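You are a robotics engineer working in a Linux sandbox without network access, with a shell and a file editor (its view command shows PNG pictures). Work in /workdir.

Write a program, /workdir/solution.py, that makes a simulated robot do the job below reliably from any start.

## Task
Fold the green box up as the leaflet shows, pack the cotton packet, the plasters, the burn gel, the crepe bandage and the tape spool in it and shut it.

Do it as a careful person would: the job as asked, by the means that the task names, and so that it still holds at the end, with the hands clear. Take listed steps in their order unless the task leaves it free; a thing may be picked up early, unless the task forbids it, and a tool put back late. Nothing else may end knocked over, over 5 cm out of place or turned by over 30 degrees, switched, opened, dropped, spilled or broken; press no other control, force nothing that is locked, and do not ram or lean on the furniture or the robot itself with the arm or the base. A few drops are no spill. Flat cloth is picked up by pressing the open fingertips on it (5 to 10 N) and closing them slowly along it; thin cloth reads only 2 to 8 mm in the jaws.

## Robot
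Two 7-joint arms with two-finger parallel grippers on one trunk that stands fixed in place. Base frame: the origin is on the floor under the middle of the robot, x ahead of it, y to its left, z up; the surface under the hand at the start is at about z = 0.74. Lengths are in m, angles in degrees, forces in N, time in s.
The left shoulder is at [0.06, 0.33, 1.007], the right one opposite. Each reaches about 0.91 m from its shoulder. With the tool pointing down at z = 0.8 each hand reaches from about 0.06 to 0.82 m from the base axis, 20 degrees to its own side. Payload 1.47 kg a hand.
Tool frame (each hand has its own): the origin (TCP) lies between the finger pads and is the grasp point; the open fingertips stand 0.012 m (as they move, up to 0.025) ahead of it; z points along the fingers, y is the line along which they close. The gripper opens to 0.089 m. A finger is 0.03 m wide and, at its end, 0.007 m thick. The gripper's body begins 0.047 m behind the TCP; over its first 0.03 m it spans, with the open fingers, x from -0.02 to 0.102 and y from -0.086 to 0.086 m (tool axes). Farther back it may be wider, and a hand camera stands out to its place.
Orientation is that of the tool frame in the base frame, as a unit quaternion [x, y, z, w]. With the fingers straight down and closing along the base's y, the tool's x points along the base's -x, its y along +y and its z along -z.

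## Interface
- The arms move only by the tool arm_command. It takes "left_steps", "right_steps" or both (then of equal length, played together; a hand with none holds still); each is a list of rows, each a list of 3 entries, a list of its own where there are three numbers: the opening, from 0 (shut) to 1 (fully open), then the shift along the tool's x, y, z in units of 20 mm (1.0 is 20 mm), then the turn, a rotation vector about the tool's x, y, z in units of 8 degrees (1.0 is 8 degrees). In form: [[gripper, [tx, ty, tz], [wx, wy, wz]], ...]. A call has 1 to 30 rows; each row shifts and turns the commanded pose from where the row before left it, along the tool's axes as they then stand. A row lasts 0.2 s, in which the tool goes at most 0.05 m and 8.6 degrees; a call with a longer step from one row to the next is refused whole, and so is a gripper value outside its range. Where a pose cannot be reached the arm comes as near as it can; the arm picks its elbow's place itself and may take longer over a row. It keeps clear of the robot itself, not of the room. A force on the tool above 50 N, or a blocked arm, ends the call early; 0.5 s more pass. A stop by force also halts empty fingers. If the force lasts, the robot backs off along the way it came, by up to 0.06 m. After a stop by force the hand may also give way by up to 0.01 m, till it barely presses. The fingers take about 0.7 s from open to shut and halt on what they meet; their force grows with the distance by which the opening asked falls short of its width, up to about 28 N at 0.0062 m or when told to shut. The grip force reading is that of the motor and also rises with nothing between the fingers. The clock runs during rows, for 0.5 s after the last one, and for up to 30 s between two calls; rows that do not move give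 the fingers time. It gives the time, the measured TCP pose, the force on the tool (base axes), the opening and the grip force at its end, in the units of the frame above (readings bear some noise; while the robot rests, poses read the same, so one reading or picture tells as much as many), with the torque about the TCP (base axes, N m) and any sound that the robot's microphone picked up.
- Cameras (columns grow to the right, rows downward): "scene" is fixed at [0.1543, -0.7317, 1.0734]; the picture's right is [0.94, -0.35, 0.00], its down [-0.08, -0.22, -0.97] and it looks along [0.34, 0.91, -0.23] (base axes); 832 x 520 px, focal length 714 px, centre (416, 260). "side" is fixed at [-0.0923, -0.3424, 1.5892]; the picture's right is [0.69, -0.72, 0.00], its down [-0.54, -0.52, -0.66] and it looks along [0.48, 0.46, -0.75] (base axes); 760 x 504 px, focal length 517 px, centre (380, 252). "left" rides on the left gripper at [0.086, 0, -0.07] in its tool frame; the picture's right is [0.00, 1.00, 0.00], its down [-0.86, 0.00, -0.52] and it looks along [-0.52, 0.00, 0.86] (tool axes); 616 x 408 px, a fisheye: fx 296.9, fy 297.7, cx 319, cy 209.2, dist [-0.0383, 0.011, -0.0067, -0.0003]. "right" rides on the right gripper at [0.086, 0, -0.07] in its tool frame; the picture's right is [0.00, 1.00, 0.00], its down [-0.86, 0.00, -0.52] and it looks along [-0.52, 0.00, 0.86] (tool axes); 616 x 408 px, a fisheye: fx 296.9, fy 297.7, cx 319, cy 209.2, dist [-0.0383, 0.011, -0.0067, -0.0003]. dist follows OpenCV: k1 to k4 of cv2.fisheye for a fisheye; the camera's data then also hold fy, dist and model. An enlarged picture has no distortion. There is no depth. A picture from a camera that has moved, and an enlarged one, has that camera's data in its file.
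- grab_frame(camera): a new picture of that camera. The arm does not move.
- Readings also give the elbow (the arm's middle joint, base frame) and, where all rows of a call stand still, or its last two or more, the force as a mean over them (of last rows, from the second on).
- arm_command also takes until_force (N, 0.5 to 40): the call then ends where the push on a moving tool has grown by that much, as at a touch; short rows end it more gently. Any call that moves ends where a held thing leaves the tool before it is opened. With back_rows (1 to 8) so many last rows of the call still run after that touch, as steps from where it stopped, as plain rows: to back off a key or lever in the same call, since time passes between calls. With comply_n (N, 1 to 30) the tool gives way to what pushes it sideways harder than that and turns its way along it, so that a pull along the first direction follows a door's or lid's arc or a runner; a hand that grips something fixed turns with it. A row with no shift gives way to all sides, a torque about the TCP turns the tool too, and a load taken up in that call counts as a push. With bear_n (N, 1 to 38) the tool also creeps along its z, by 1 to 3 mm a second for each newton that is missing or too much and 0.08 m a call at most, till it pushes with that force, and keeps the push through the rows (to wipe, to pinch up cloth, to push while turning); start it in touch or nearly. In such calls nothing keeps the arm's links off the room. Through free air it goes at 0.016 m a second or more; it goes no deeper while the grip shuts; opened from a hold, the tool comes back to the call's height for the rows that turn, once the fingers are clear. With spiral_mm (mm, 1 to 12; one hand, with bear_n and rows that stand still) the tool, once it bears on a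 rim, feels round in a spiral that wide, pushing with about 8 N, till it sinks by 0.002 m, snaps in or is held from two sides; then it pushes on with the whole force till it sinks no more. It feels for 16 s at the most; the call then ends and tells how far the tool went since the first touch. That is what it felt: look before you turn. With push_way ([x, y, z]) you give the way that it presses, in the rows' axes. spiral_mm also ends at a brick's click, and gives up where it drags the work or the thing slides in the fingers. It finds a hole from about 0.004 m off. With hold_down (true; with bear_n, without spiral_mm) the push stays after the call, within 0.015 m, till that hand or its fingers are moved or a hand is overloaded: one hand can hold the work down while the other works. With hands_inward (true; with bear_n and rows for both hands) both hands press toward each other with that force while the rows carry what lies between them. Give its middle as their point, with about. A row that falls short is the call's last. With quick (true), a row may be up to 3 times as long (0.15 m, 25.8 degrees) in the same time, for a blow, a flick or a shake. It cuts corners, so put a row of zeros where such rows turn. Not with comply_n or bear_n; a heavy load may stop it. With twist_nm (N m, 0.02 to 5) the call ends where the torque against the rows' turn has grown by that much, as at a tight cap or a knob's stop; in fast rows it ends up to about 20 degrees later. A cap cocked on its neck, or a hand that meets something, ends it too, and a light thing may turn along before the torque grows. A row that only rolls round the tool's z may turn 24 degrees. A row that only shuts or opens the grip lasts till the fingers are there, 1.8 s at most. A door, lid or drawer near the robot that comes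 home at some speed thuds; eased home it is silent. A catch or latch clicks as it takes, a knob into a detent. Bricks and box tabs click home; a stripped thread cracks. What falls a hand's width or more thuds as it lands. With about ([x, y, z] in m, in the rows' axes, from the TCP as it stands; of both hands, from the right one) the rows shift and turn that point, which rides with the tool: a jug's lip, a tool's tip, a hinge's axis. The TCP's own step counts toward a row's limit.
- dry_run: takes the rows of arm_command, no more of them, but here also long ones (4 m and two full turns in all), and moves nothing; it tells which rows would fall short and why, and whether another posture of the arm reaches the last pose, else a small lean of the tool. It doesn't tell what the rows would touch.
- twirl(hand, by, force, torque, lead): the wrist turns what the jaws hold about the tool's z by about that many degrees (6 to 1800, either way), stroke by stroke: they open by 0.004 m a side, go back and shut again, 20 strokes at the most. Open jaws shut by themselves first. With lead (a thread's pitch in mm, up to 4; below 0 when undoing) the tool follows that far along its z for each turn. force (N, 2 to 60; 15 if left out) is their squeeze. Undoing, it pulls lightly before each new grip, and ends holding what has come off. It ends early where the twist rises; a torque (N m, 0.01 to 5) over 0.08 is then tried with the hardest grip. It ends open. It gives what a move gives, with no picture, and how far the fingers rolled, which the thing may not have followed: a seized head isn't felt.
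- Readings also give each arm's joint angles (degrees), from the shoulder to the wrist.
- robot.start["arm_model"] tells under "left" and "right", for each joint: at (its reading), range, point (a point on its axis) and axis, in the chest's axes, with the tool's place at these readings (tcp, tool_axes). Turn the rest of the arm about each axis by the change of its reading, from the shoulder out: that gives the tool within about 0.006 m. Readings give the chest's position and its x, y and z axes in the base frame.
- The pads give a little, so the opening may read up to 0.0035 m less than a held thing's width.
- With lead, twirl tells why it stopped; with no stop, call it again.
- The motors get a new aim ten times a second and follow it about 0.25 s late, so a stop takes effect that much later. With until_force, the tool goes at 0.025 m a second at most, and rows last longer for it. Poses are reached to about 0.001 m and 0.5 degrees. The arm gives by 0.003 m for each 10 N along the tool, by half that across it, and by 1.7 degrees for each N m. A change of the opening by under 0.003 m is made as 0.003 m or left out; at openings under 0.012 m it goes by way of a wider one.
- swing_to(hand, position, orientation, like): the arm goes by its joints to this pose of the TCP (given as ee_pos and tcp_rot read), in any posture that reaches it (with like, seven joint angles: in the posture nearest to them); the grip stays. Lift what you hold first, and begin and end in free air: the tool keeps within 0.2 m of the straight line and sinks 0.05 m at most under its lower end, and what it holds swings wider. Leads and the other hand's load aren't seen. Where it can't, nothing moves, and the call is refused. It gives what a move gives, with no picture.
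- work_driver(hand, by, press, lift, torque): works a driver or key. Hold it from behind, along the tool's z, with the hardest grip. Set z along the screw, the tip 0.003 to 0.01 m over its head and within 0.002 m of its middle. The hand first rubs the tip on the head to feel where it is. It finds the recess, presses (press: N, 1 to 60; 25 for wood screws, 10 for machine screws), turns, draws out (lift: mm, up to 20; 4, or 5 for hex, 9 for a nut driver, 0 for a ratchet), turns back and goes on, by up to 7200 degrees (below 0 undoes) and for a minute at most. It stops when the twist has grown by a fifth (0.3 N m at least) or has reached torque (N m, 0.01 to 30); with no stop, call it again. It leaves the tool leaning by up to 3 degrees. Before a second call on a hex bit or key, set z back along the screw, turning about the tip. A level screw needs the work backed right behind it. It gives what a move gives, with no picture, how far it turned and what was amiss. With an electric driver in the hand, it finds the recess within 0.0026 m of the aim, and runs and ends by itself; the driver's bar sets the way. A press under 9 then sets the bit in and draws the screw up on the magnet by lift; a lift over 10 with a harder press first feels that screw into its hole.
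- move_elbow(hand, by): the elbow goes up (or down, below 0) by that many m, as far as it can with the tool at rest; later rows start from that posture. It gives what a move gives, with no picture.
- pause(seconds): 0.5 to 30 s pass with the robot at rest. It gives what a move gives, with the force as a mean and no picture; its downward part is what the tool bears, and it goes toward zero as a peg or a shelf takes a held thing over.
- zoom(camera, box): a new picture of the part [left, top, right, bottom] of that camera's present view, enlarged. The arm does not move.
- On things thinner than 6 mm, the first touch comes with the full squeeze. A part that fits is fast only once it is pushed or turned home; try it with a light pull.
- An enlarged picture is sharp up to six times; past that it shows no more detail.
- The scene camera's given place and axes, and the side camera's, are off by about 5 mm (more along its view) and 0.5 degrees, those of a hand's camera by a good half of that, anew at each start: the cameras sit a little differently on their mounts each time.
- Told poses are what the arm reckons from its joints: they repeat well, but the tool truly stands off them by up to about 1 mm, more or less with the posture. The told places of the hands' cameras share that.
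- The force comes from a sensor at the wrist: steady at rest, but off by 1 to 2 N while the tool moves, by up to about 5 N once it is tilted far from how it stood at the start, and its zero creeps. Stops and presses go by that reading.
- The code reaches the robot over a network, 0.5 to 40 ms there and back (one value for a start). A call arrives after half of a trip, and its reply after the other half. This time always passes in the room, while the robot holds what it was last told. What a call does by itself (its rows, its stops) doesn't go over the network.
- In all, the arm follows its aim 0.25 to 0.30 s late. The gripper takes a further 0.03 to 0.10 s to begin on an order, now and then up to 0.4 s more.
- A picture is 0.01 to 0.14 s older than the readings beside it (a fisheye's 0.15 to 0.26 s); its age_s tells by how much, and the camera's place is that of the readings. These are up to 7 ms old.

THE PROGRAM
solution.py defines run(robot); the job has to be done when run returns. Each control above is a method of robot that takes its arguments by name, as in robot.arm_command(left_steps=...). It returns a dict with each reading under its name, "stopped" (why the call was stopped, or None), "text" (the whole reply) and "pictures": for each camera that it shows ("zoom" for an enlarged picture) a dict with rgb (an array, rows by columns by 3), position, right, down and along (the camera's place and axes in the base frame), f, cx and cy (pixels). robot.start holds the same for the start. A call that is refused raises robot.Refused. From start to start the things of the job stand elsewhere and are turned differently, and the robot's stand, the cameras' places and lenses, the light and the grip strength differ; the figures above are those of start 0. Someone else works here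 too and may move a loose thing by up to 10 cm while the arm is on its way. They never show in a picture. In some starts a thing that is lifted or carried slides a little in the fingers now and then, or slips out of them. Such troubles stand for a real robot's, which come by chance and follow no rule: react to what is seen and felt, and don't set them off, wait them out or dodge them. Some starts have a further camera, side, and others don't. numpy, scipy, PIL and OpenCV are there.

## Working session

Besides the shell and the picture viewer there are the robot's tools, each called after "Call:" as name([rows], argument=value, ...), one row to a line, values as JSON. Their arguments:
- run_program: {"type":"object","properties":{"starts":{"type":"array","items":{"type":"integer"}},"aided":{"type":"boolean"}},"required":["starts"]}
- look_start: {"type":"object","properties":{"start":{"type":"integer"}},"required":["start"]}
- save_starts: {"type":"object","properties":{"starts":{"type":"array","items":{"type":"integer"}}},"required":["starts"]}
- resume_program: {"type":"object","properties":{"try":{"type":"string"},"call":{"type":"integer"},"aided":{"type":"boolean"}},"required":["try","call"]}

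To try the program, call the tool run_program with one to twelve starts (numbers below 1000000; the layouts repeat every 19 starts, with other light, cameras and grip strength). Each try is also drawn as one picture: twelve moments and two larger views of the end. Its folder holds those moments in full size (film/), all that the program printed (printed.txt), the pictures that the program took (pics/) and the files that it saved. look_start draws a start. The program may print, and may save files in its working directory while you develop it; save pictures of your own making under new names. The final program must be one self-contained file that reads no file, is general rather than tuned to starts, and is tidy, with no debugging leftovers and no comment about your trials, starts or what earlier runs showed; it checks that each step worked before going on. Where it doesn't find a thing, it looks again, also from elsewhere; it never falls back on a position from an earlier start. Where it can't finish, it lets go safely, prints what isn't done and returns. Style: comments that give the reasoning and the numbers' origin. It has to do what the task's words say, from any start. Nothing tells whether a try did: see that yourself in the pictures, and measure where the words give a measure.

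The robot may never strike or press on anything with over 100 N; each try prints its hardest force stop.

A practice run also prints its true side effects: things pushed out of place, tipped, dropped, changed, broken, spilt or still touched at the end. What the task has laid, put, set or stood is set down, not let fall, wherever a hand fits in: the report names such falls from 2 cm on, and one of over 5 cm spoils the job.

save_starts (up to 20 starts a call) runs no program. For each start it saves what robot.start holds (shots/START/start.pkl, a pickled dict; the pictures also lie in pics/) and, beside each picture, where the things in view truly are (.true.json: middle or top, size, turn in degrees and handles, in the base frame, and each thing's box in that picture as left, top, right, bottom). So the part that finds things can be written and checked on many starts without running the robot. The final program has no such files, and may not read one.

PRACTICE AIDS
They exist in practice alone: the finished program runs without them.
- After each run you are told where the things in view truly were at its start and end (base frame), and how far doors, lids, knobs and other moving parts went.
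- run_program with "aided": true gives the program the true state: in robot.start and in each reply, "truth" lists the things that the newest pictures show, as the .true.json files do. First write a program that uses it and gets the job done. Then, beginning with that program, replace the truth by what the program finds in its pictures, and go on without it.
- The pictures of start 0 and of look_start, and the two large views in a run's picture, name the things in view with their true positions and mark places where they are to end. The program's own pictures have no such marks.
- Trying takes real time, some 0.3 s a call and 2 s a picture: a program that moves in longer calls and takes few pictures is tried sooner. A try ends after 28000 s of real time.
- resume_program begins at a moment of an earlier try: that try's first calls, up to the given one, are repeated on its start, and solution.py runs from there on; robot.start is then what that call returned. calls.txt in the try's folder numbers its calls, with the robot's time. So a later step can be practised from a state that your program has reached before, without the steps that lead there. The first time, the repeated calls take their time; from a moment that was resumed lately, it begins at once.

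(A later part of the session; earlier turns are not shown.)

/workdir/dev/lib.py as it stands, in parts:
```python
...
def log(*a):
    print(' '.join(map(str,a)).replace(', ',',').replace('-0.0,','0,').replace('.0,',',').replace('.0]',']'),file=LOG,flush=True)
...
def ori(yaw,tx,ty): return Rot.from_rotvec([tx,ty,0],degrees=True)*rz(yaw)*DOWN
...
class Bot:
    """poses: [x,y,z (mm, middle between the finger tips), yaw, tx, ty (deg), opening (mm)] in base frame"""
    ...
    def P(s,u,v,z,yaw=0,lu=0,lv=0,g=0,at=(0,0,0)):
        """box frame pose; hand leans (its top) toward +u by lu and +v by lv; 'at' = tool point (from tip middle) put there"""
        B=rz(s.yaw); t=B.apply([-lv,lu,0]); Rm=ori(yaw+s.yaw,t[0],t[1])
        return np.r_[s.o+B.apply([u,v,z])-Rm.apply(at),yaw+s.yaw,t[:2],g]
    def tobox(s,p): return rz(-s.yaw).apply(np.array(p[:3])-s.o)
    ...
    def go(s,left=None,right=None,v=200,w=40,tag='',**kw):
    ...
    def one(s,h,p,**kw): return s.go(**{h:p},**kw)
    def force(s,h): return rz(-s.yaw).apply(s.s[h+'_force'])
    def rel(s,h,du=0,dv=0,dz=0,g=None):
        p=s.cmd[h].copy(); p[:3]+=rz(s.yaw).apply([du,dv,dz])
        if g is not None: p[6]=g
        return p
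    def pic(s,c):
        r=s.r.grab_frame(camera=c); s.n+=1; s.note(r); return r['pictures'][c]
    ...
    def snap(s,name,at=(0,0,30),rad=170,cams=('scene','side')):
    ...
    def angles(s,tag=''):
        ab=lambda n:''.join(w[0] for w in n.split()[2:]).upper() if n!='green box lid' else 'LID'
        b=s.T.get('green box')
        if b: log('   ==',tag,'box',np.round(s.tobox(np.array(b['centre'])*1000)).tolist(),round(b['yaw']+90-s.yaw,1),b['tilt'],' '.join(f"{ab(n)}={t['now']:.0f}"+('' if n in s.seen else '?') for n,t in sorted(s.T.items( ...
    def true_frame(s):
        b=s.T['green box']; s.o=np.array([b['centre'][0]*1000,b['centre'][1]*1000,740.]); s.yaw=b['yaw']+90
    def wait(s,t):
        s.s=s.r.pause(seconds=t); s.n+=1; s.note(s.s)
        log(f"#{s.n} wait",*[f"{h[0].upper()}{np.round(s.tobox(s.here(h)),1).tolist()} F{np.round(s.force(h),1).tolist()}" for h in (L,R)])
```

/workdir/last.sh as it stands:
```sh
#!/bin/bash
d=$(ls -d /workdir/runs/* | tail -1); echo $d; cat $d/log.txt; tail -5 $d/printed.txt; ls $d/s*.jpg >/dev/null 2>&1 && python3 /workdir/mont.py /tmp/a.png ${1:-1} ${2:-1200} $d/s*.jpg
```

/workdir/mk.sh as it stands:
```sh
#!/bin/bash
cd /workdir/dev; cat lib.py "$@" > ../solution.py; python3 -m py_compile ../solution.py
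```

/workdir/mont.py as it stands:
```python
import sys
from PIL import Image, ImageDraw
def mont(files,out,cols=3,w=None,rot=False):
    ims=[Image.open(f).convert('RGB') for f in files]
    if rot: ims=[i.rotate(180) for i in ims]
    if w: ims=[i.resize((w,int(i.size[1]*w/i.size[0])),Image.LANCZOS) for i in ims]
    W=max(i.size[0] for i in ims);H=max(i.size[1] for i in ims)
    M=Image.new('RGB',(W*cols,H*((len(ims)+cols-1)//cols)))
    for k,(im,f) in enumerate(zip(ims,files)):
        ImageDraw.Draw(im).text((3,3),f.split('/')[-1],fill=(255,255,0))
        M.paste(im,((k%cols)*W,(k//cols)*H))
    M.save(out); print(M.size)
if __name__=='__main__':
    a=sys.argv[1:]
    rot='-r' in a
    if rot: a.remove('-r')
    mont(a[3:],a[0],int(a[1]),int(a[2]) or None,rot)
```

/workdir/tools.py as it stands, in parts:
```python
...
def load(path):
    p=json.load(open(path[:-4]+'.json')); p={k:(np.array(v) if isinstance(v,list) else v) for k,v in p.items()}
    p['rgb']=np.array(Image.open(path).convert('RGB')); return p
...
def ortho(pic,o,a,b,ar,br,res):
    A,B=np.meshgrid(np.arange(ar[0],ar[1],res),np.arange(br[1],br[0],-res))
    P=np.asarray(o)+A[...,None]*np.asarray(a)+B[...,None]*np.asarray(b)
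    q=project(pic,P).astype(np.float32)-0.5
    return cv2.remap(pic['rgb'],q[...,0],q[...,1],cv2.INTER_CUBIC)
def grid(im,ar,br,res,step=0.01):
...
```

```bash
cd /workdir; cat > dev/e1.py <<'EOF'
def run(robot):
    b=Bot(robot); b.true_frame(); P=b.P
    k=dict(g=0,lv=0,at=(0,-7,0))
    b.go(P(0,158,30,**k),P(0,-20,30,g=0,lv=-30))
    b.go(right=P(0,-20,2,lv=-30),v=30)
    b.pic('side')
    b.go([P(0,158,22,**k),P(0,158,-0.3,**k)],v=60)
    def arc(a,r): return P(0,96.3+r*np.cos(np.radians(a)),-0.3+r*np.sin(np.radians(a)),**k)
    b.go(arc(0,50),v=15)
    for a0,a1 in ((0,15),(15,30),(30,40)):
        b.go([arc(a,50-a*0.1) for a in np.arange(a0+5,a1+1,5)],v=30); b.angles()
    b.go(P(0,160,25,**k),v=40); b.angles('rel')
    b.go(P(0,160,4,**k),v=40)
    k=dict(g=0,lv=20,at=(0,-7,0))
    for v,z in ((112,30),(98,30),(80,35),(66,28),(60,15)):
        b.go([P(0,150,9,**k),P(0,max(v,98),30,**k),P(0,v,z,**dict(k,lv=20 if v>70 else 40))],v=50); b.angles('in')
        if v<70: b.snap(f'v{v}',at=(0,100,20),rad=110,cams=('scene','side',L))
        b.go([P(0,max(v,98),40,**k),P(0,150,20,**k)],v=50); b.angles('rel')
    b.wait(10); b.angles()
    b.wait(30); b.angles()
    b.snap(f'v{v}',at=(0,100,20),rad=110,cams=('scene','side',L))
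EOF
./mk.sh e1.py
```

```text
(no output)
```

Call:
run_program(starts=[0], aided=true)

```text
start 0: the program ran to its end; ended at 80 s after 31 calls; force stops 0; side effects: aid box is still touched; picture: runs/007_start0/film.png
truly, at the start (base frame, m): green box middle [0.381, 0.213, 0.741], turned -107.0 degrees; cotton packet middle [0.455, -0.082, 0.761], turned -82.0 degrees; green box inside top [0.383, 0.213, 0.743], turned -107.0 degrees; plasters middle [0.373, -0.172, 0.759], turned -96.0 degrees; burn gel middle [0.265, -0.123, 0.76], turned -86.0 degrees; crepe bandage middle [0.455, -0.178, 0.761], turned -90.0 degrees; tape spool middle [0.358, -0.074, 0.758], turned -90.0 degrees; goods board middle [0.363, -0.124, 0.744], turned -90.0 degrees; green box back wall middle [0.48, 0.183, 0.741], turned to -0.0 degrees (shut 90.0, open 0.0); green box left side middle [0.418, 0.331, 0.741], turned to 0.0 degrees (shut 90.0, open 0.0); green box front wall middle [0.283, 0.244, 0.741], turned to -0.0 degrees (shut 90.0, open 0.0); green box right side middle [0.345, 0.095, 0.741], turned to 0.0 degrees (shut 90.0, open 0.0); green box left back ear middle [0.516, 0.3, 0.741], turned to 0.0 degrees (shut 90.0, open 0.0); green box right back ear middle [0.443, 0.065, 0.741], turned to 0.0 degrees (shut 90.0, open 0.0); green box wall top middle [0.254, 0.253, 0.741], turned to -0.0 degrees (shut 90.0, open 0.0); green box right lid wing middle [0.544, 0.045, 0.741], turned to 0.0 degrees (shut 90.0, open 0.0)
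truly, at the end (base frame, m): green box middle [0.381, 0.213, 0.741], turned -107.0 degrees; cotton packet middle [0.455, -0.082, 0.761], turned -82.0 degrees; green box inside top [0.383, 0.212, 0.743], turned -107.0 degrees; plasters middle [0.373, -0.172, 0.759], turned -96.0 degrees; burn gel middle [0.265, -0.123, 0.76], turned -86.0 degrees; crepe bandage middle [0.455, -0.178, 0.761], turned -90.0 degrees; tape spool middle [0.358, -0.074, 0.758], turned -90.0 degrees; green box left side middle [0.417, 0.33, 0.742], turned to 0.3 degrees (shut 90.0, open 0.0); green box right side middle [0.345, 0.095, 0.742], turned to 0.0 degrees (shut 90.0, open 0.0); green box back wall middle [0.48, 0.182, 0.741], turned to 0.0 degrees (shut 90.0, open 0.0); green box front wall middle [0.282, 0.243, 0.741], turned to -0.0 degrees (shut 90.0, open 0.0); green box left back ear middle [0.515, 0.3, 0.742], turned to 0.0 degrees (shut 90.0, open 0.0); green box left front ear middle [0.319, 0.36, 0.742], turned to -0.0 degrees (shut 90.0, open 0.0); green box right back ear middle [0.443, 0.065, 0.742], turned to 0.0 degrees (shut 90.0, open 0.0); green box right front ear middle [0.247, 0.125, 0.742], turned to 0.0 degrees (shut 90.0, open 0.0); green box wall top middle [0.254, 0.252, 0.742], turned to -0.0 degrees (shut 90.0, open 0.0)
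truly, parts that move: green box back wall turns from 90 (shut) to 0 (open) degrees: -0 at the start, -0 to -0 on the way, 0 at the end; green box left side turns from 90 (shut) to 0 (open) degrees: 0 at the start, 0 to 0.4 on the way, 0.3 at the end; green box front wall turns from 90 (shut) to 0 (open) degrees: -0 at the start, -0 to -0 on the way, -0 at the end; green box right side turns from 90 (shut) to 0 (open) degrees: 0 at the start, 0 to 0 on the way, 0 at the end; green box left back ear turns from 90 (shut) to 0 (open) degrees: 0 at the start, 0 to 0 on the way, 0 at the end; green box right back ear turns from 90 (shut) to 0 (open) degrees: 0 at the start, 0 to 0 on the way, 0 at the end; green box wall top turns from 90 (shut) to 0 (open) degrees: -0 at the start, -0 to -0 on the way, -0 at the end; green box right lid wing turns from 90 (shut) to 0 (open) degrees: 0 at the start, 0 to 0 on the way, 0 at the end
```

```bash
cd /workdir; ./last.sh
```

```text
/workdir/runs/007_start0
#1  t=4.0 L[0.3,165.2,30.2] F[0.3,0.1,0] g0.0 R[1.2,-20.9,29.9] F[0.5,-0.2,-1] g0.0  
#2  t=5.5 R[1.3,-20.4,4.7] F[0.6,-1.6,2.5] g0.0 err[1.3,-0.4,2.7,0.2]  
#4  t=6.7 L[0.7,165.3,-0.3] F[0.1,0.2,-0.1] g0.0 R[1.2,-20.3,4.7] F[0.7,-1,2.3] g0.0  
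#5  t=8.1 L[0.5,155.9,0.4] F[0.1,4.6,-0.1] g0.0 err[0.5,2.6,0.7,0.3] R[1.2,-20.8,4.9] F[0.5,-2.8,3.8] g0.0  
#6  t=9.2 L[-0.2,150.2,12.5] F[-0.2,0.1,-0.2] g0.0 R[1.1,-20.6,4.7] F[0.6,-1.7,2.9] g0.0  
   ==  box [0,0,1] 0.0 0 
#7  t=10.4 L[0.4,144.7,23.7] F[0.1,-0.1,0] g0.0 R[1.1,-20.4,4.7] F[0.6,-1.5,2.6] g0.0  
   ==  box [0,0,1] 0.0 0 
#8  t=11.3 L[0.5,138.7,29.7] F[-0.2,0.3,0.1] g0.0 R[1.1,-20.4,4.7] F[0.6,-0.9,2.4] g0.0  
   ==  box [0,0,1] 0.0 0 
#9  t=12.7 L[0.5,166.9,25.2] F[-0.1,0.3,0.1] g0.0 R[1,-20.3,4.7] F[0.5,-1.6,2.6] g0.0  
   == rel box [0,0,1] 0.0 0 
#10  t=13.8 L[0.1,167.2,4.1] F[0,0.3,-0.1] g0.0 R[1,-20.3,4.7] F[0.3,-1.4,2.7] g0.0  
#11  t=16.2 L[0.1,118.9,27.3] F[-0.2,0.2,-0.3] g0.0 R[1,-20.3,4.7] F[0.5,0.1,2.3] g0.0  
   == in box [0,0,1] 0.0 0 
#12  t=17.9 L[0.7,156.7,16.8] F[0,0,-0.2] g0.0 R[1,-20.3,4.7] F[0.2,-0.6,2.4] g0.0  
   == rel box [0,0,1] 0.0 0 
#13  t=20.3 L[0,104.7,27.4] F[-0.2,0.3,-0.1] g0.0 R[1,-20.3,4.7] F[0.4,-0.2,2.3] g0.0  
   == in box [0,0,1] 0.0 0 
#14  t=22.2 L[0.5,156.9,16.8] F[0.1,0,0.1] g0.0 R[1,-20.3,4.7] F[0.3,-0.3,2.6] g0.0  
   == rel box [0,0,1] 0.0 0 
#15  t=24.8 L[0.2,87,31.9] F[0.1,0.3,-0.1] g0.0 R[1.1,-20.4,4.7] F[0.5,0.4,2.4] g0.0  
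   == in box [0,0,1] 0.0 0 
#16  t=26.9 L[0.3,157.2,16.1] F[-0.3,0.3,0.2] g0.0 err[0.3,0.7,-1.5,0.1] R[1,-20.4,4.7] F[0.6,-0.2,2.4] g0.0  
   == rel box [0,0,1] 0.0 0 
#17  t=29.9 L[0.9,71.2,22] F[0.2,0.5,-0.1] g0.0 err[0.9,-0.1,-1.5,0.2] R[1.1,-20.8,4.6] F[0.2,-1.5,3.1] g0.0  
   == in box [0,0,1] 0.0 0 
   == v66 box [0,0,1] 0.0 0 
#21  t=32.6 L[0.2,157.5,15.9] F[-0.1,0.2,0.1] g0.0 err[0.2,0.9,-1.7,0.1] R[1.1,-20.8,4.6] F[0.4,-1.1,2.7] g0.0  
   == rel box [0,0,1] 0.0 0 
#22  t=35.8 L[0.8,65.5,8.8] F[-0.3,0.2,0.4] g0.0 err[0.8,0.2,-1.7,0.1] R[1.1,-20.8,4.7] F[0.2,-1.2,2.9] g0.0  
   == in box [0,0,1] 0.0 0 
   == v60 box [0,0,1] 0.0 0 
#26  t=38.8 L[0.7,157.6,15.3] F[-0.2,0,0.2] g0.0 err[0.7,1,-2.3,0.3] R[1,-20.7,4.6] F[0.4,-0.8,3.1] g0.0  
   == rel box [0,0,1] 0.0 0 
#27 wait L[0.7,157.6,15.5] F[-0.4,0.1,0] R[1,-20.7,4.6] F[0.2,-0.8,2.8]
   ==  box [0,0,1] 0.0 0 
#28 wait L[0.7,157.6,15.5] F[-0.2,0.1,0.2] R[1,-20.7,4.6] F[0.1,-0.6,2.9]
   ==  box [0,0,1] 0.0 0 
   == v60 box [0,0,1] 0.0 0 
(1200, 780)
```

View /tmp/a.png

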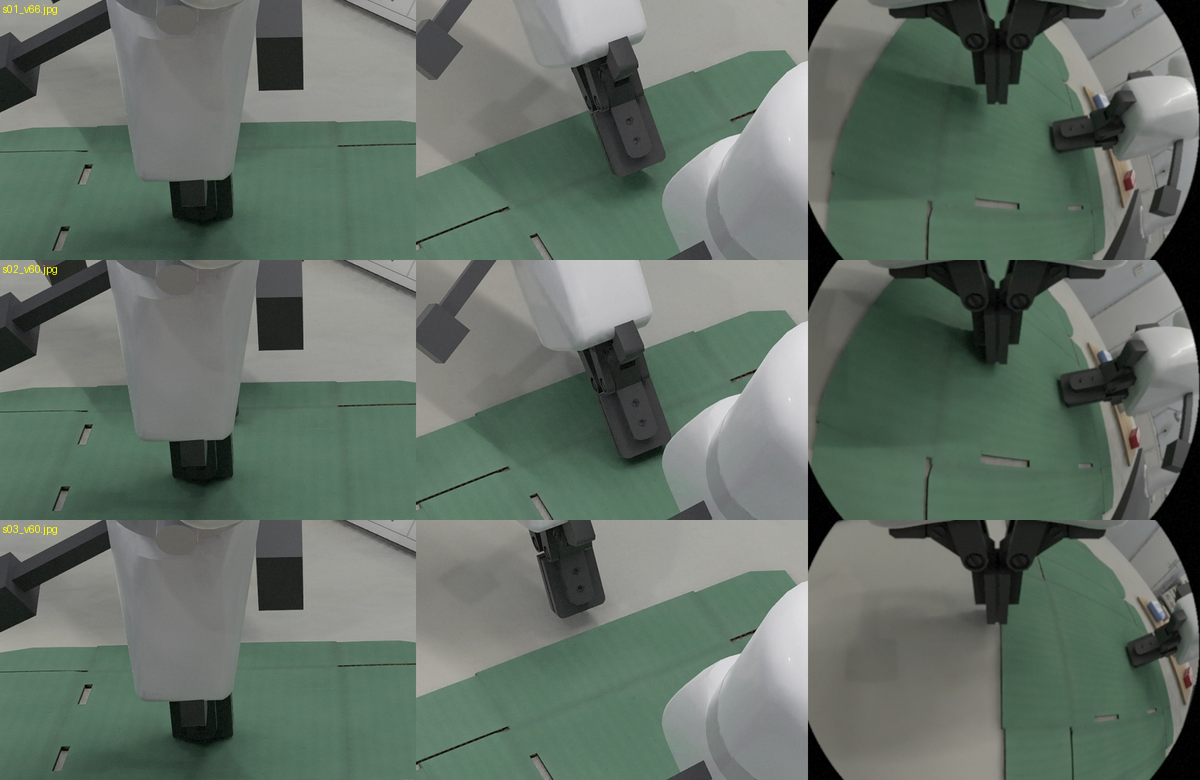

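```bash
cd /workdir; sed -i 's/P(0,-20,2,lv=-30)/P(0,-20,-6,lv=-30)/; s/-0.3/-1/g; s/arc(0,50)/arc(0,49)/; s/50-a\*0.1/49-a*0.1/' dev/e1.py; ./mk.sh e1.py
```

```text
(no output)
```

Call:
run_program(starts=[0], aided=true)

```text
start 0: the program ran to its end; ended at 81 s after 31 calls; force stops 0; side effects: aid box is still touched; picture: runs/008_start0/film.png
truly, at the start (base frame, m): green box middle [0.381, 0.213, 0.741], turned -107.0 degrees; cotton packet middle [0.455, -0.082, 0.761], turned -82.0 degrees; green box inside top [0.383, 0.213, 0.743], turned -107.0 degrees; plasters middle [0.373, -0.172, 0.759], turned -96.0 degrees; burn gel middle [0.265, -0.123, 0.76], turned -86.0 degrees; crepe bandage middle [0.455, -0.178, 0.761], turned -90.0 degrees; tape spool middle [0.358, -0.074, 0.758], turned -90.0 degrees; goods board middle [0.363, -0.124, 0.744], turned -90.0 degrees; green box back wall middle [0.48, 0.183, 0.741], turned to -0.0 degrees (shut 90.0, open 0.0); green box left side middle [0.418, 0.331, 0.741], turned to 0.0 degrees (shut 90.0, open 0.0); green box front wall middle [0.283, 0.244, 0.741], turned to -0.0 degrees (shut 90.0, open 0.0); green box right side middle [0.345, 0.095, 0.741], turned to 0.0 degrees (shut 90.0, open 0.0); green box left back ear middle [0.516, 0.3, 0.741], turned to 0.0 degrees (shut 90.0, open 0.0); green box right back ear middle [0.443, 0.065, 0.741], turned to 0.0 degrees (shut 90.0, open 0.0); green box wall top middle [0.254, 0.253, 0.741], turned to -0.0 degrees (shut 90.0, open 0.0); green box right lid wing middle [0.544, 0.045, 0.741], turned to 0.0 degrees (shut 90.0, open 0.0)
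truly, at the end (base frame, m): green box middle [0.383, 0.211, 0.741], turned -107.0 degrees; cotton packet middle [0.455, -0.082, 0.761], turned -82.0 degrees; green box inside top [0.384, 0.21, 0.743], turned -107.0 degrees; plasters middle [0.373, -0.172, 0.759], turned -96.0 degrees; burn gel middle [0.265, -0.123, 0.76], turned -86.0 degrees; crepe bandage middle [0.455, -0.178, 0.761], turned -90.0 degrees; tape spool middle [0.358, -0.074, 0.758], turned -90.0 degrees; green box left side middle [0.413, 0.31, 0.767], turned to 74.8 degrees (shut 90.0, open 0.0); green box right side middle [0.346, 0.093, 0.742], turned to 0.0 degrees (shut 90.0, open 0.0); green box back wall middle [0.481, 0.18, 0.741], turned to 0.0 degrees (shut 90.0, open 0.0); green box front wall middle [0.284, 0.241, 0.742], turned to 0.0 degrees (shut 90.0, open 0.0); green box left front ear middle [0.316, 0.341, 0.767], turned to -2.0 degrees (shut 90.0, open 0.0); green box left back ear middle [0.511, 0.28, 0.767], turned to -2.0 degrees (shut 90.0, open 0.0); green box wall top middle [0.255, 0.25, 0.742], turned to -0.0 degrees (shut 90.0, open 0.0); green box right back ear middle [0.444, 0.063, 0.742], turned to 0.0 degrees (shut 90.0, open 0.0); green box right front ear middle [0.248, 0.124, 0.742], turned to 0.0 degrees (shut 90.0, open 0.0)
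truly, parts that move: green box back wall turns from 90 (shut) to 0 (open) degrees: -0 at the start, -0 to -0 on the way, 0 at the end; green box left side turns from 90 (shut) to 0 (open) degrees: 0 at the start, 0 to 141.5 on the way, 74.8 at the end; green box front wall turns from 90 (shut) to 0 (open) degrees: -0 at the start, -0 to 0.1 on the way, 0 at the end; green box right side turns from 90 (shut) to 0 (open) degrees: 0 at the start, 0 to 0 on the way, 0 at the end; green box left back ear turns from 90 (shut) to 0 (open) degrees: 0 at the start, -12.8 to 0 on the way, -2 at the end; green box right back ear turns from 90 (shut) to 0 (open) degrees: 0 at the start, 0 to 0 on the way, 0 at the end; green box wall top turns from 90 (shut) to 0 (open) degrees: -0 at the start, -0 to -0 on the way, -0 at the end; green box right lid wing turns from 90 (shut) to 0 (open) degrees: 0 at the start, 0 to 0 on the way, 0 at the end
```

```bash
cd /workdir; ./last.sh
```

```text
/workdir/runs/008_start0
#1  t=4.0 L[1.5,164.5,30.1] F[0.2,0.2,0.1] g0.0 err[1.5,-0.5,0.1,0.1] R[1.7,-21.1,30.2] F[0.5,-0.2,-0.9] g0.0 err[1.7,-1.1,0.2,0.2]  
#2  t=5.7 R[1.5,-19.3,3.6] F[-0.3,-6.1,14.2] g0.0 err[1.5,0.7,9.6,0.5]  
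#4  t=7.0 L[0.9,164.1,-0.3] F[-1.1,0.6,3.7] g0.0 R[1.5,-19.2,3.6] F[-0.1,-5.5,14] g0.0  
#5  t=8.6 L[1.1,157.2,-0.2] F[-0.5,9.2,1.7] g0.0 err[1.1,4.9,0.8,0.4] R[1.6,-19.1,3.6] F[-0.3,-5.6,14.2] g0.0  
#6  t=9.7 L[1.1,155.2,11.5] F[0.2,12.3,-0.6] g0.0 err[1.1,6.1,0.2,0.5] R[1.6,-19.1,3.6] F[-0.3,-6.3,14.2] g0.0  
   ==  box [0,2,1] 0.0 0 LS=13
#7  t=10.9 L[1.5,149.7,23.6] F[0.9,12.4,2] g0.0 err[1.5,6.5,1.6,0.6] R[2,-19.8,3.6] F[0.1,-7.1,14.6] g0.0  
   ==  box [1,1,1] 0.0 0 LS=26
#8  t=11.8 L[1.4,144.8,30.6] F[-1.6,13.8,5.4] g0.0 err[1.4,7,2.7,0.8] R[2,-19.9,3.6] F[0.1,-7.3,15.1] g0.0  
   ==  box [1,1,1] 0.0 0 LS=35
#9  t=13.9 L[0.2,167.7,24.8] F[0,0.1,0.2] g0.0 R[2.1,-19.2,3.6] F[0.4,-5.7,14.4] g0.0  
   == rel box [1,1,1] 0.0 0 LS=13
#10  t=15.1 L[0.3,167.1,4.3] F[0,0.2,0.2] g0.0 R[2,-19.3,3.7] F[0.5,-5.7,14.3] g0.0  
#11  t=17.4 L[2.5,130.3,35.3] F[-6,18.1,17] g0.0 err[2.5,11.7,7.7,0.5] R[3,-21.3,3.6] F[1,-9.8,16] g0.0  
   == in box [2,-3,1] 0.0 0 LS=53
#12  t=19.2 L[0.1,156.6,17.3] F[-0.2,0,0] g0.0 R[2.7,-19.6,3.5] F[0.8,-6.3,14.7] g0.0  
   == rel box [1,-1,1] 0.0 0 LS=27
#13  t=21.6 L[0.5,106.9,26.8] F[0.7,4.1,-2.1] g0.0 err[0.5,2.3,-0.8,0.2] R[2.6,-19.5,3.5] F[1,-5.8,14.1] g0.0  
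   == in box [1,-1,1] 0.0 0 LS=90
#14  t=23.5 L[0.5,156.9,16.9] F[-0.1,-0.1,0.4] g0.0 R[2.6,-19.4,3.5] F[0.7,-6.1,14.6] g0.0  
   == rel box [1,-1,1] 0.0 0 LS=44
#15  t=26.1 L[0.3,88.2,31.8] F[-0.2,3.9,-0.6] g0.0 err[0.3,1.6,-0.8,0.2] R[2.6,-19.3,3.5] F[0.6,-5.4,14.1] g0.0  
   == in box [1,-1,1] 0.0 0 LS=114
#16  t=28.2 L[0.1,157.4,16.9] F[0,0.3,0] g0.0 R[2.6,-19.3,3.5] F[0.6,-5.9,14.4] g0.0  
   == rel box [1,-1,1] 0.0 0 LS=56
#17  t=31.2 L[1.2,75.5,23.8] F[0,5.9,1.8] g0.0 err[1.2,4.2,0.3,0.1] R[2.7,-19.1,3.5] F[0.8,-5.8,14.4] g0.0  
   == in box [1,-1,1] 0.0 0 LBE=-1 LFE=-1 LS=135
   == v66 box [1,-1,1] 0.0 0 LBE=-1 LFE=-1 LS=135
#21  t=34.0 L[0.7,157.7,15.9] F[-0.2,0,0] g0.0 err[0.7,1.1,-1.7,0.1] R[2.7,-19,3.5] F[0.6,-5.5,14.3] g0.0  
   == rel box [1,-1,1] 0.0 0 LBE=-1 LFE=-1 LS=69
#22  t=37.1 L[2.4,77.9,14.7] F[-5.3,19.2,13.6] g0.0 err[2.4,12.5,4.2,0.5] R[3.4,-21,3.5] F[1.4,-9,15.8] g0.0  
   == in box [2,-4,1] 0.0 0 LBE=-11 LFE=-11 LS=141
   == v60 box [2,-4,1] 0.0 0 LBE=-13 LFE=-13 LS=142
#26  t=40.1 L[0.1,157.9,15.3] F[0.2,0.5,0.2] g0.0 err[0.1,1.3,-2.3,0.1] R[3.3,-19.4,3.6] F[1.2,-5.6,14.3] g0.0  
   == rel box [3,-2,1] 0.0 0 LBE=-2 LFE=-2 LS=75
#27 wait L[0.2,157.3,15.3] F[0.1,0.3,0] R[3.2,-19,3.6] F[1.1,-4.8,13.8]
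   ==  box [3,-2,1] 0.0 0 LBE=-2 LFE=-2 LS=75
#28 wait L[0.2,157.3,15.3] F[0.2,0.5,0.1] R[3,-18.3,3.6] F[1,-3.5,12.7]
   ==  box [2,-1,1] 0.0 0 LBE=-2 LFE=-2 LS=75
   == v60 box [2,-1,1] 0.0 0 LBE=-2 LFE=-2 LS=75
(1200, 780)
```

```bash
cd /workdir; python3 - <<'EOF'
from tools import *
ims=[]
for i in range(19):
    acc=[]
    p=load(f'shots/{i}/pics/000_side.png')
    ar,br=(0.1,0.95),(-0.3,0.7)
    im=ortho(p,[0,0,0.742],[1,0,0],[0,1,0],ar,br,0.003)
    im=grid(im,ar,br,0.003,0.1)
    cv2.putText(im,str(i),(5,30),0,0.7,(255,0,0),2)
    ims.append(im)
ims.append(ims[0]*0)
Image.fromarray(np.vstack([np.hstack(ims[k*5:k*5+5]) for k in range(4)])).save('/tmp/a.png')
EOF
```

```text
(no output)
```

View /tmp/a.png

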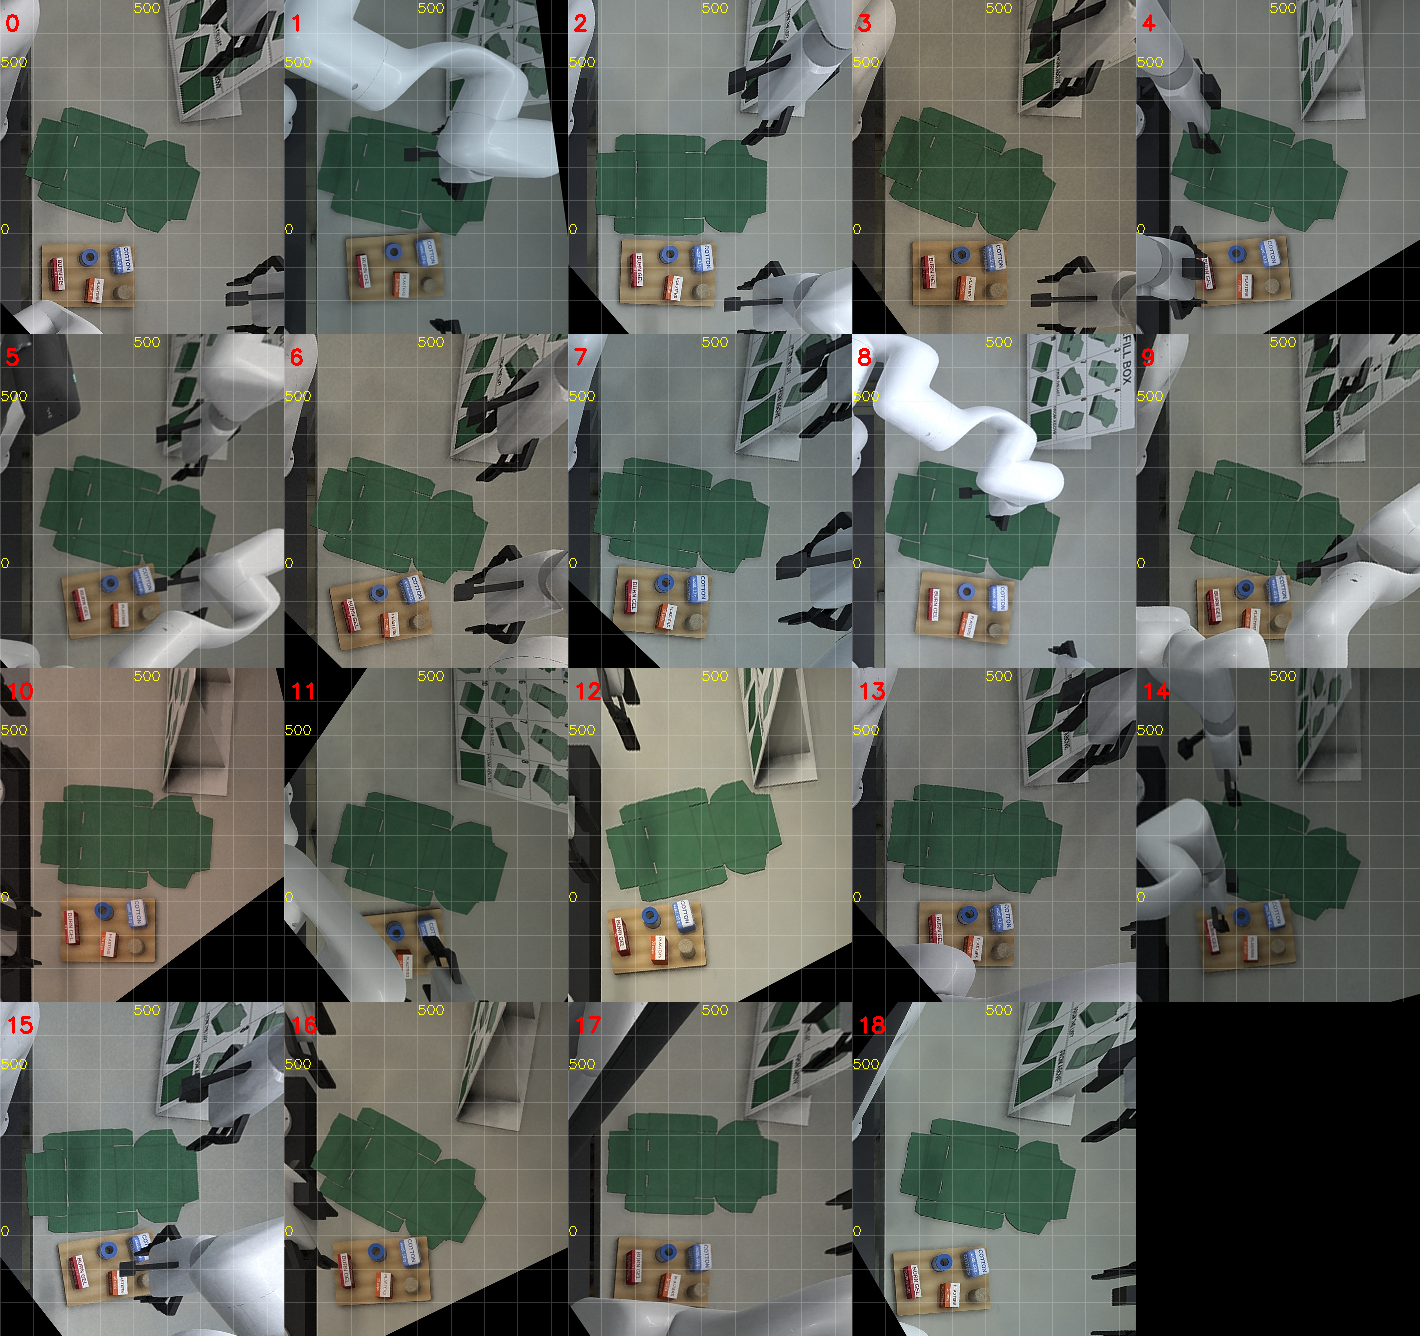

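```bash
cd /workdir; cat > dev/ops.py <<'EOF'
def sind(a): return np.sin(np.radians(a))
def cosd(a): return np.cos(np.radians(a))
def refit(b,cam='side'):
    if cam: b.pic(cam)
    piv={'back wall':(77,0),'front wall':(-77,0),'left side':(0,96.3),'right side':(0,-96.3)}
    A=[(0,0)];B=[b.T['green box']['centre'][:2]]
    for n,p in piv.items():
        if 'green box '+n in b.seen: A.append(p);B.append(b.T['green box '+n]['pivot'][:2])
    b.true_frame()
    if len(A)>2:
        A=np.array(A)@[1,1j];B=np.array(B)@[1000,1000j]
        r=np.sum((B-B.mean())*np.conj(A-A.mean())); r/=abs(r); o=B.mean()-r*A.mean()
        b.o=np.array([o.real,o.imag,740.]); b.yaw=np.degrees(np.angle(r))
    log('frame',np.round(b.o,1).tolist(),round(b.yaw,1))
def travel(b,left=None,right=None,z=90):
    w={}
    for h,p in ((L,left),(R,right)):
        if p is None: continue
        a=b.cmd[h].copy(); a[2]=max(a[2],740+z); c=p.copy(); c[2]=max(c[2],740+z)
        w[h]=[a,c,p]
    b.go(**w)
def hold(b,h,u,v,f=14,**k):
    low=15*abs(ori(*b.P(0,0,0,**k)[3:6]).apply([1,0,0])[2])*0.8
    b.one(h,b.P(u,v,3+low-f*0.6,**k),v=40,tag='hold')
    F=b.force(h)
    if np.hypot(*F[:2])>1.5: b.one(h,b.rel(h,du=F[0]*0.5,dv=F[1]*0.5))
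def flap_pose(b,hinge,az,yaw):
    n=np.array([cosd(az),sind(az)])
    def Q(s,z,lean=0,g=0):
        p=np.array(hinge)+n*s
        return b.P(p[0],p[1],z,yaw=yaw,lu=lean*n[0],lv=lean*n[1],at=(-15,0,0),g=g)
    return Q,n
def lift(b,h,Q,n,ln,top=35):
    b.one(h,Q(ln+6,-2.5),v=40)
    b.one(h,Q(ln-5,-2.5),v=20,tag='edge')
    b.one(h,[Q((ln-5)*cosd(a),-1+ln*sind(a)) for a in (0,5,10,15)],v=30,tag='lift')
    b.angles()
    b.one(h,[Q((ln-4)*cosd(a),-2+ln*sind(a),(a-15)) for a in np.arange(20,top+1,5)],v=30)
    b.angles()
def over(b,h,Q,ln,end,r=36):
    path=[]
    for a in list(np.arange(45,end,10))+[end]:
        rr=np.interp(a,[35,70],[ln-4,r])
        path.append(Q(rr*cosd(a),1.5+rr*sind(a),np.interp(a,[35,50,140,170],[20,30,30,5])))
    b.one(h,path,v=50,tag='over'); b.angles()
EOF
cat > dev/e2.py <<'EOF'
def run(robot):
    b=Bot(robot); b.true_frame(); P=b.P
    travel(b,P(30,0,15,yaw=180,g=89))
    hold(b,L,30,0,f=8,yaw=180,g=89)
    z=b.tobox(b.cmd[L])[2]
    b.o=np.array([405,200,740.]); b.yaw=-12
    b.go(P(30,0,z,yaw=180,g=89),v=40,w=15,tag='drag')
    b.go(b.rel(L,dz=30)); refit(b)
    YAW={L:270,R:90}
    for h,o,s in ((L,R,1),(R,L,-1)):
        Q,n=flap_pose(b,(0,96.3*s),90*s,YAW[h])
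        k=dict(yaw=YAW[o],lv=-15*s)
        travel(b,**{h:Q(60,15),o:P(0,-5*s,20,**k)})
        hold(b,o,0,-5*s,**k)
        lift(b,h,Q,n,54)
        over(b,h,Q,54,141)
        b.snap('side')
        if s==1:
            b.wait(20); b.angles()
        b.one(h,[Q(0,45,30),Q(40,45,20)],v=80); b.angles('rel')
        b.one(o,b.rel(o,dz=30)); refit(b)
    # ears
    YAW={L:180,R:0}
    travel(b,P(-115,180,30,yaw=180,g=89),P(30,-40,20,yaw=90,lv=-20))
    hold(b,R,30,-40,yaw=90,lv=-20)
    for h,o,s in ((L,R,1),(R,L,-1)):
        def E(u,vin,g,z=28): return P(u,s*(vin+g/2),z,yaw=YAW[h],g=g)
        if h==R: travel(b,right=E(-112,140,50))
        b.one(h,[E(-112,135,50),E(-112,95,50)],v=60); b.angles()
        b.one(h,[E(-108,78,50),E(-95,66,45)],v=60); b.angles()
        b.one(h,[E(-80,66,40),E(-65,68,32)],v=40); b.angles()
        b.snap('ear')
        b.one(h,[E(-52,76,23),E(-43,84,14),E(-43,88,10),E(-43,88,10)],v=40); b.angles()
    b.snap('ears')
    b.go(b.rel(L,g=50),b.rel(R,g=50))
    b.go(b.rel(L,dz=60),b.rel(R,dz=60))
    b.snap('rel')
EOF
./mk.sh ops.py e2.py
```

```text
(no output)
```

Call:
run_program(starts=[0], aided=true)

```text
start 0: the program ran to its end; ended at 87 s after 55 calls; force stops 0; side effects: none; picture: runs/009_start0/film.png
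truly, at the start (base frame, m): green box middle [0.381, 0.213, 0.741], turned -107.0 degrees; cotton packet middle [0.455, -0.082, 0.761], turned -82.0 degrees; green box inside top [0.383, 0.213, 0.743], turned -107.0 degrees; plasters middle [0.373, -0.172, 0.759], turned -96.0 degrees; burn gel middle [0.265, -0.123, 0.76], turned -86.0 degrees; crepe bandage middle [0.455, -0.178, 0.761], turned -90.0 degrees; tape spool middle [0.358, -0.074, 0.758], turned -90.0 degrees; goods board middle [0.363, -0.124, 0.744], turned -90.0 degrees; green box back wall middle [0.48, 0.183, 0.741], turned to -0.0 degrees (shut 90.0, open 0.0); green box left side middle [0.418, 0.331, 0.741], turned to 0.0 degrees (shut 90.0, open 0.0); green box front wall middle [0.283, 0.244, 0.741], turned to -0.0 degrees (shut 90.0, open 0.0); green box right side middle [0.345, 0.095, 0.741], turned to 0.0 degrees (shut 90.0, open 0.0); green box left back ear middle [0.516, 0.3, 0.741], turned to 0.0 degrees (shut 90.0, open 0.0); green box right back ear middle [0.443, 0.065, 0.741], turned to 0.0 degrees (shut 90.0, open 0.0); green box wall top middle [0.254, 0.253, 0.741], turned to -0.0 degrees (shut 90.0, open 0.0); green box right lid wing middle [0.544, 0.045, 0.741], turned to 0.0 degrees (shut 90.0, open 0.0)
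truly, at the end (base frame, m): green box middle [0.403, 0.201, 0.742], turned -103.0 degrees; cotton packet middle [0.455, -0.082, 0.761], turned -82.0 degrees; green box inside top [0.405, 0.201, 0.743], turned -103.0 degrees; plasters middle [0.373, -0.172, 0.759], turned -96.0 degrees; burn gel middle [0.265, -0.123, 0.76], turned -86.0 degrees; crepe bandage middle [0.455, -0.178, 0.761], turned -90.0 degrees; tape spool middle [0.358, -0.074, 0.758], turned -90.0 degrees; green box right side middle [0.375, 0.082, 0.742], turned to 0.0 degrees (shut 90.0, open 0.0); green box left side middle [0.431, 0.321, 0.742], turned to 0.0 degrees (shut 90.0, open 0.0); green box right front ear middle [0.275, 0.105, 0.742], turned to 0.0 degrees (shut 90.0, open 0.0); green box left front ear middle [0.332, 0.345, 0.742], turned to 0.0 degrees (shut 90.0, open 0.0); green box front wall middle [0.303, 0.225, 0.742], turned to 0.0 degrees (shut 90.0, open 0.0); green box wall top middle [0.274, 0.232, 0.742], turned to -0.0 degrees (shut 90.0, open 0.0); green box right back ear middle [0.475, 0.058, 0.742], turned to 0.0 degrees (shut 90.0, open 0.0); green box left back ear middle [0.531, 0.298, 0.742], turned to 0.0 degrees (shut 90.0, open 0.0); green box inner wall middle [0.245, 0.239, 0.742], turned to -0.0 degrees (shut 90.0, open 0.0)
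truly, parts that move: green box back wall turns from 90 (shut) to 0 (open) degrees: -0 at the start, -0 to -0 on the way, -0 at the end; green box left side turns from 90 (shut) to 0 (open) degrees: 0 at the start, 0 to 0 on the way, 0 at the end; green box front wall turns from 90 (shut) to 0 (open) degrees: -0 at the start, -0 to -0 on the way, 0 at the end; green box right side turns from 90 (shut) to 0 (open) degrees: 0 at the start, 0 to 10.2 on the way, 0 at the end; green box left back ear turns from 90 (shut) to 0 (open) degrees: 0 at the start, 0 to 0 on the way, 0 at the end; green box right back ear turns from 90 (shut) to 0 (open) degrees: 0 at the start, 0 to 0 on the way, 0 at the end; green box wall top turns from 90 (shut) to 0 (open) degrees: -0 at the start, -0 to -0 on the way, -0 at the end; green box right lid wing turns from 90 (shut) to 0 (open) degrees: 0 at the start, 0 to 0 on the way, 0 at the end
```

```bash
cd /workdir; ./last.sh 2 800
```

```text
/workdir/runs/009_start0
#1  t=5.6 L[30.5,0.8,14.9] F[0.4,-0.1,-0.1] g88.8  
#2 hold t=6.8 L[31.2,0.1,2.7] F[-2.7,0.3,9.9] g89.1 err[1.2,0.1,4.5,0.2]  
#3  t=7.5 L[31.3,0.1,2.7] F[-1,0.1,8.9] g89.1 err[2.6,0,4.5,0.2]  
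#4 drag t=8.8 L[30.1,0.2,1.9] F[-4,0.5,10.4] g90.0 err[0.1,0.2,3.7,0.2]  
#5  t=9.8 L[30.2,0.6,28] F[0.3,0.3,0.2] g88.8  
frame [403.4,202,740] -13.5
#7  t=13.8 L[1.5,172.6,15.6] F[0.3,-0.1,0.3] g0.0 err[1.5,1.3,0.6,0.1] R[-0.3,-4.4,20.2] F[0.1,0.1,-0.4] g0.0  
#8 hold t=14.9 R[0.3,-3.5,6.1] F[-0.1,-3.9,11.8] g0.0 err[0.3,1.5,8.4,0.3]  
#9  t=15.7 R[0.3,-3.5,6.3] F[0.3,0.3,10.8] g0.0 err[0.4,3.5,8.6,0.4]  
#10  t=16.8 L[0.9,171.5,-0] F[-1.6,0,3.6] g0.0 err[0.9,0.2,2.5,0.2] R[0.3,-3.6,6.3] F[0.5,0.2,10.7] g0.0  
#11 edge t=18.0 L[1.9,164.9,-0.3] F[-0.5,8.2,4.1] g0.0 err[1.9,4.6,2.2,0.4] R[0.6,-4.2,6.1] F[0.6,-1.2,11.3] g0.0  
#12 lift t=19.5 L[0.1,158.7,13.4] F[0.2,0,-0.1] g0.0 R[0.3,-5.5,6] F[-0.1,-3.5,12.2] g0.0  
   ==  box [0,-1,1] 0.5 0 
#13  t=20.8 L[0.5,151.2,24.2] F[0,0.3,-0.4] g0.0 R[0.3,-5.4,6] F[0.4,-2.2,10.9] g0.0  
   ==  box [0,-1,1] 0.5 0 
#14 over t=23.6 L[0.5,81.8,17.7] F[0,0,0.2] g0.0 R[0.3,-5.4,6] F[0.1,-2.9,11.7] g0.0  
   ==  box [0,-1,1] 0.5 0 
   == side box [0,-1,1] 0.5 0 
#17 wait L[0.7,81.9,18] F[-0.1,-0.1,0.3] R[0.4,-5.1,6.1] F[0,-2.4,11.8]
   ==  box [0,0,1] 0.5 0 
#18  t=46.0 L[0.5,150.8,40.4] F[-0.2,0.3,0.1] g0.0 R[0.4,-5.1,6.1] F[0.3,-2.1,11.2] g0.0  
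   == rel box [0,0,1] 0.5 0 
#19  t=46.9 R[-0.1,-7.3,27.8] F[0.1,-0.2,-0.2] g0.0  
frame [403,200.8,740] -13.2
#21  t=49.3 L[0.7,5.8,20.9] F[0.1,0.1,0.4] g0.0 R[-0.6,-171.5,15.8] F[-0.1,0.4,0.1] g0.0  
#22 hold t=50.5 L[1.4,5.4,6] F[-6.7,-0.6,20.9] g0.0 err[1.4,0.4,8.3,0.2]  
#23  t=51.2 L[1.4,5.5,6.1] F[-2.4,0,18.5] g0.0 err[4.8,0.8,8.4,0.6]  
#24  t=52.4 L[1.4,5.5,6] F[-2.3,-0.1,18.4] g0.0 R[-0.4,-170.8,-0.1] F[-0.1,1.5,2.5] g0.0 err[-0.4,0.5,2.4,0.1]  
#25 edge t=53.5 L[1.4,5.5,6.1] F[-2.1,0.4,18.2] g0.0 R[-0.1,-164.3,-0.3] F[-0.3,-10.4,9.9] g0.0 err[-0.1,-4,2.2,0.6]  
#26 lift t=54.9 L[1.4,5.6,6] F[-2.3,0.4,18.4] g0.0 R[0,-163.7,9.6] F[0.6,-6.2,-2.1] g0.0 err[0,-5,-3.4,0.9]  
   ==  box [1,0,1] 0.2 0 RS=10
#27  t=56.2 L[1.5,5.9,6] F[-2,1.1,17.8] g0.0 R[-0.5,-150.9,24.2] F[0.6,-0.5,-0.9] g0.0  
   ==  box [1,0,1] 0.2 0 
#28 over t=59.0 L[1.5,5.9,6] F[-2.2,0.9,18.3] g0.0 R[-0.3,-81.8,17.2] F[0.6,-0.2,-0.7] g0.0  
   ==  box [1,0,1] 0.2 0 
   == side box [1,0,1] 0.2 0 
#31  t=60.9 L[1.5,5.9,6] F[-2.1,0.7,18.2] g0.0 R[-0.2,-150.8,40.5] F[0.5,-0.2,-0.6] g0.0  
   == rel box [1,0,1] 0.2 0 
#32  t=61.6 L[-3.1,4.9,27.3] F[-0.2,0.4,-0.4] g0.0  
frame [403.2,201.4,740] -13.2
#34  t=65.6 L[-114.7,180.2,31] F[-0.2,0,0.3] g88.5 R[29.6,-40,20.8] F[0.2,-0.4,-0.9] g0.0  
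#35 hold t=66.8 R[30.3,-38.2,7.4] F[-0.3,-4.5,12.7] g0.0 err[0.3,1.8,8.7,0.4]  
#36  t=67.5 R[30.3,-38.2,7.6] F[1,1.9,9.8] g0.0 err[0.4,4,8.9,0.8]  
#37  t=69.3 L[-111.3,120,28.6] F[-0.2,0.1,0.2] g49.5 R[30.3,-38.2,7.6] F[0.7,1.5,10.1] g0.0  
   ==  box [0,2,1] 0.2 0 
#38  t=70.6 L[-94.1,88,28.9] F[-0.3,0.2,0.1] g45.3 R[30.3,-38.2,7.6] F[0.8,1.6,9.8] g0.0  
   ==  box [0,2,1] 0.2 0 
#39  t=72.0 L[-64.6,84.4,28.9] F[-0.2,0.1,0.6] g31.5 R[30.3,-38.2,7.6] F[0.8,1.7,9.9] g0.0  
   ==  box [0,2,1] 0.2 0 
   == ear box [0,2,1] 0.2 0 
#42  t=73.9 L[-42.1,93.6,28.4] F[-0.3,0.1,0.3] g9.3 R[30.3,-38.3,7.6] F[0.4,1.2,10.2] g0.0  
   ==  box [0,2,1] 0.2 0 
#43  t=78.0 R[-112.6,-164.2,28.4] F[-0.5,0.2,0] g50.1  
#44  t=79.6 R[-111.7,-119.5,27.4] F[0,0,-0.3] g50.1  
   ==  box [0,0,2] 0.2 0 
#45  t=81.4 R[-94.7,-87.5,28.1] F[-0.2,0.1,0] g44.1  
   ==  box [0,0,2] 0.2 0 
#46  t=82.8 R[-64.5,-83.4,28.4] F[-0.2,0.5,0.3] g31.5  
   ==  box [0,0,2] 0.2 0 
   == ear box [0,0,2] 0.2 0 
#49  t=84.7 R[-43,-92.4,28.8] F[-0.1,0.4,-0.3] g9.6  
   ==  box [0,0,2] 0.2 0 
   == ears box [0,0,2] 0.2 0 
#52  t=86.1 L[-42.1,93.6,28.5] F[-0.1,0.3,0.4] g49.5 R[-43.2,-92.7,28.6] F[0,-0.1,-0.1] g49.5  
#53  t=87.0 L[-42.3,93.3,88.6] F[0.1,0.2,-0.1] g49.5 R[-42.4,-92.7,88.1] F[0.4,-0.2,-0.6] g49.5  
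   == rel box [0,0,2] 0.2 0 
(1600, 771)
```

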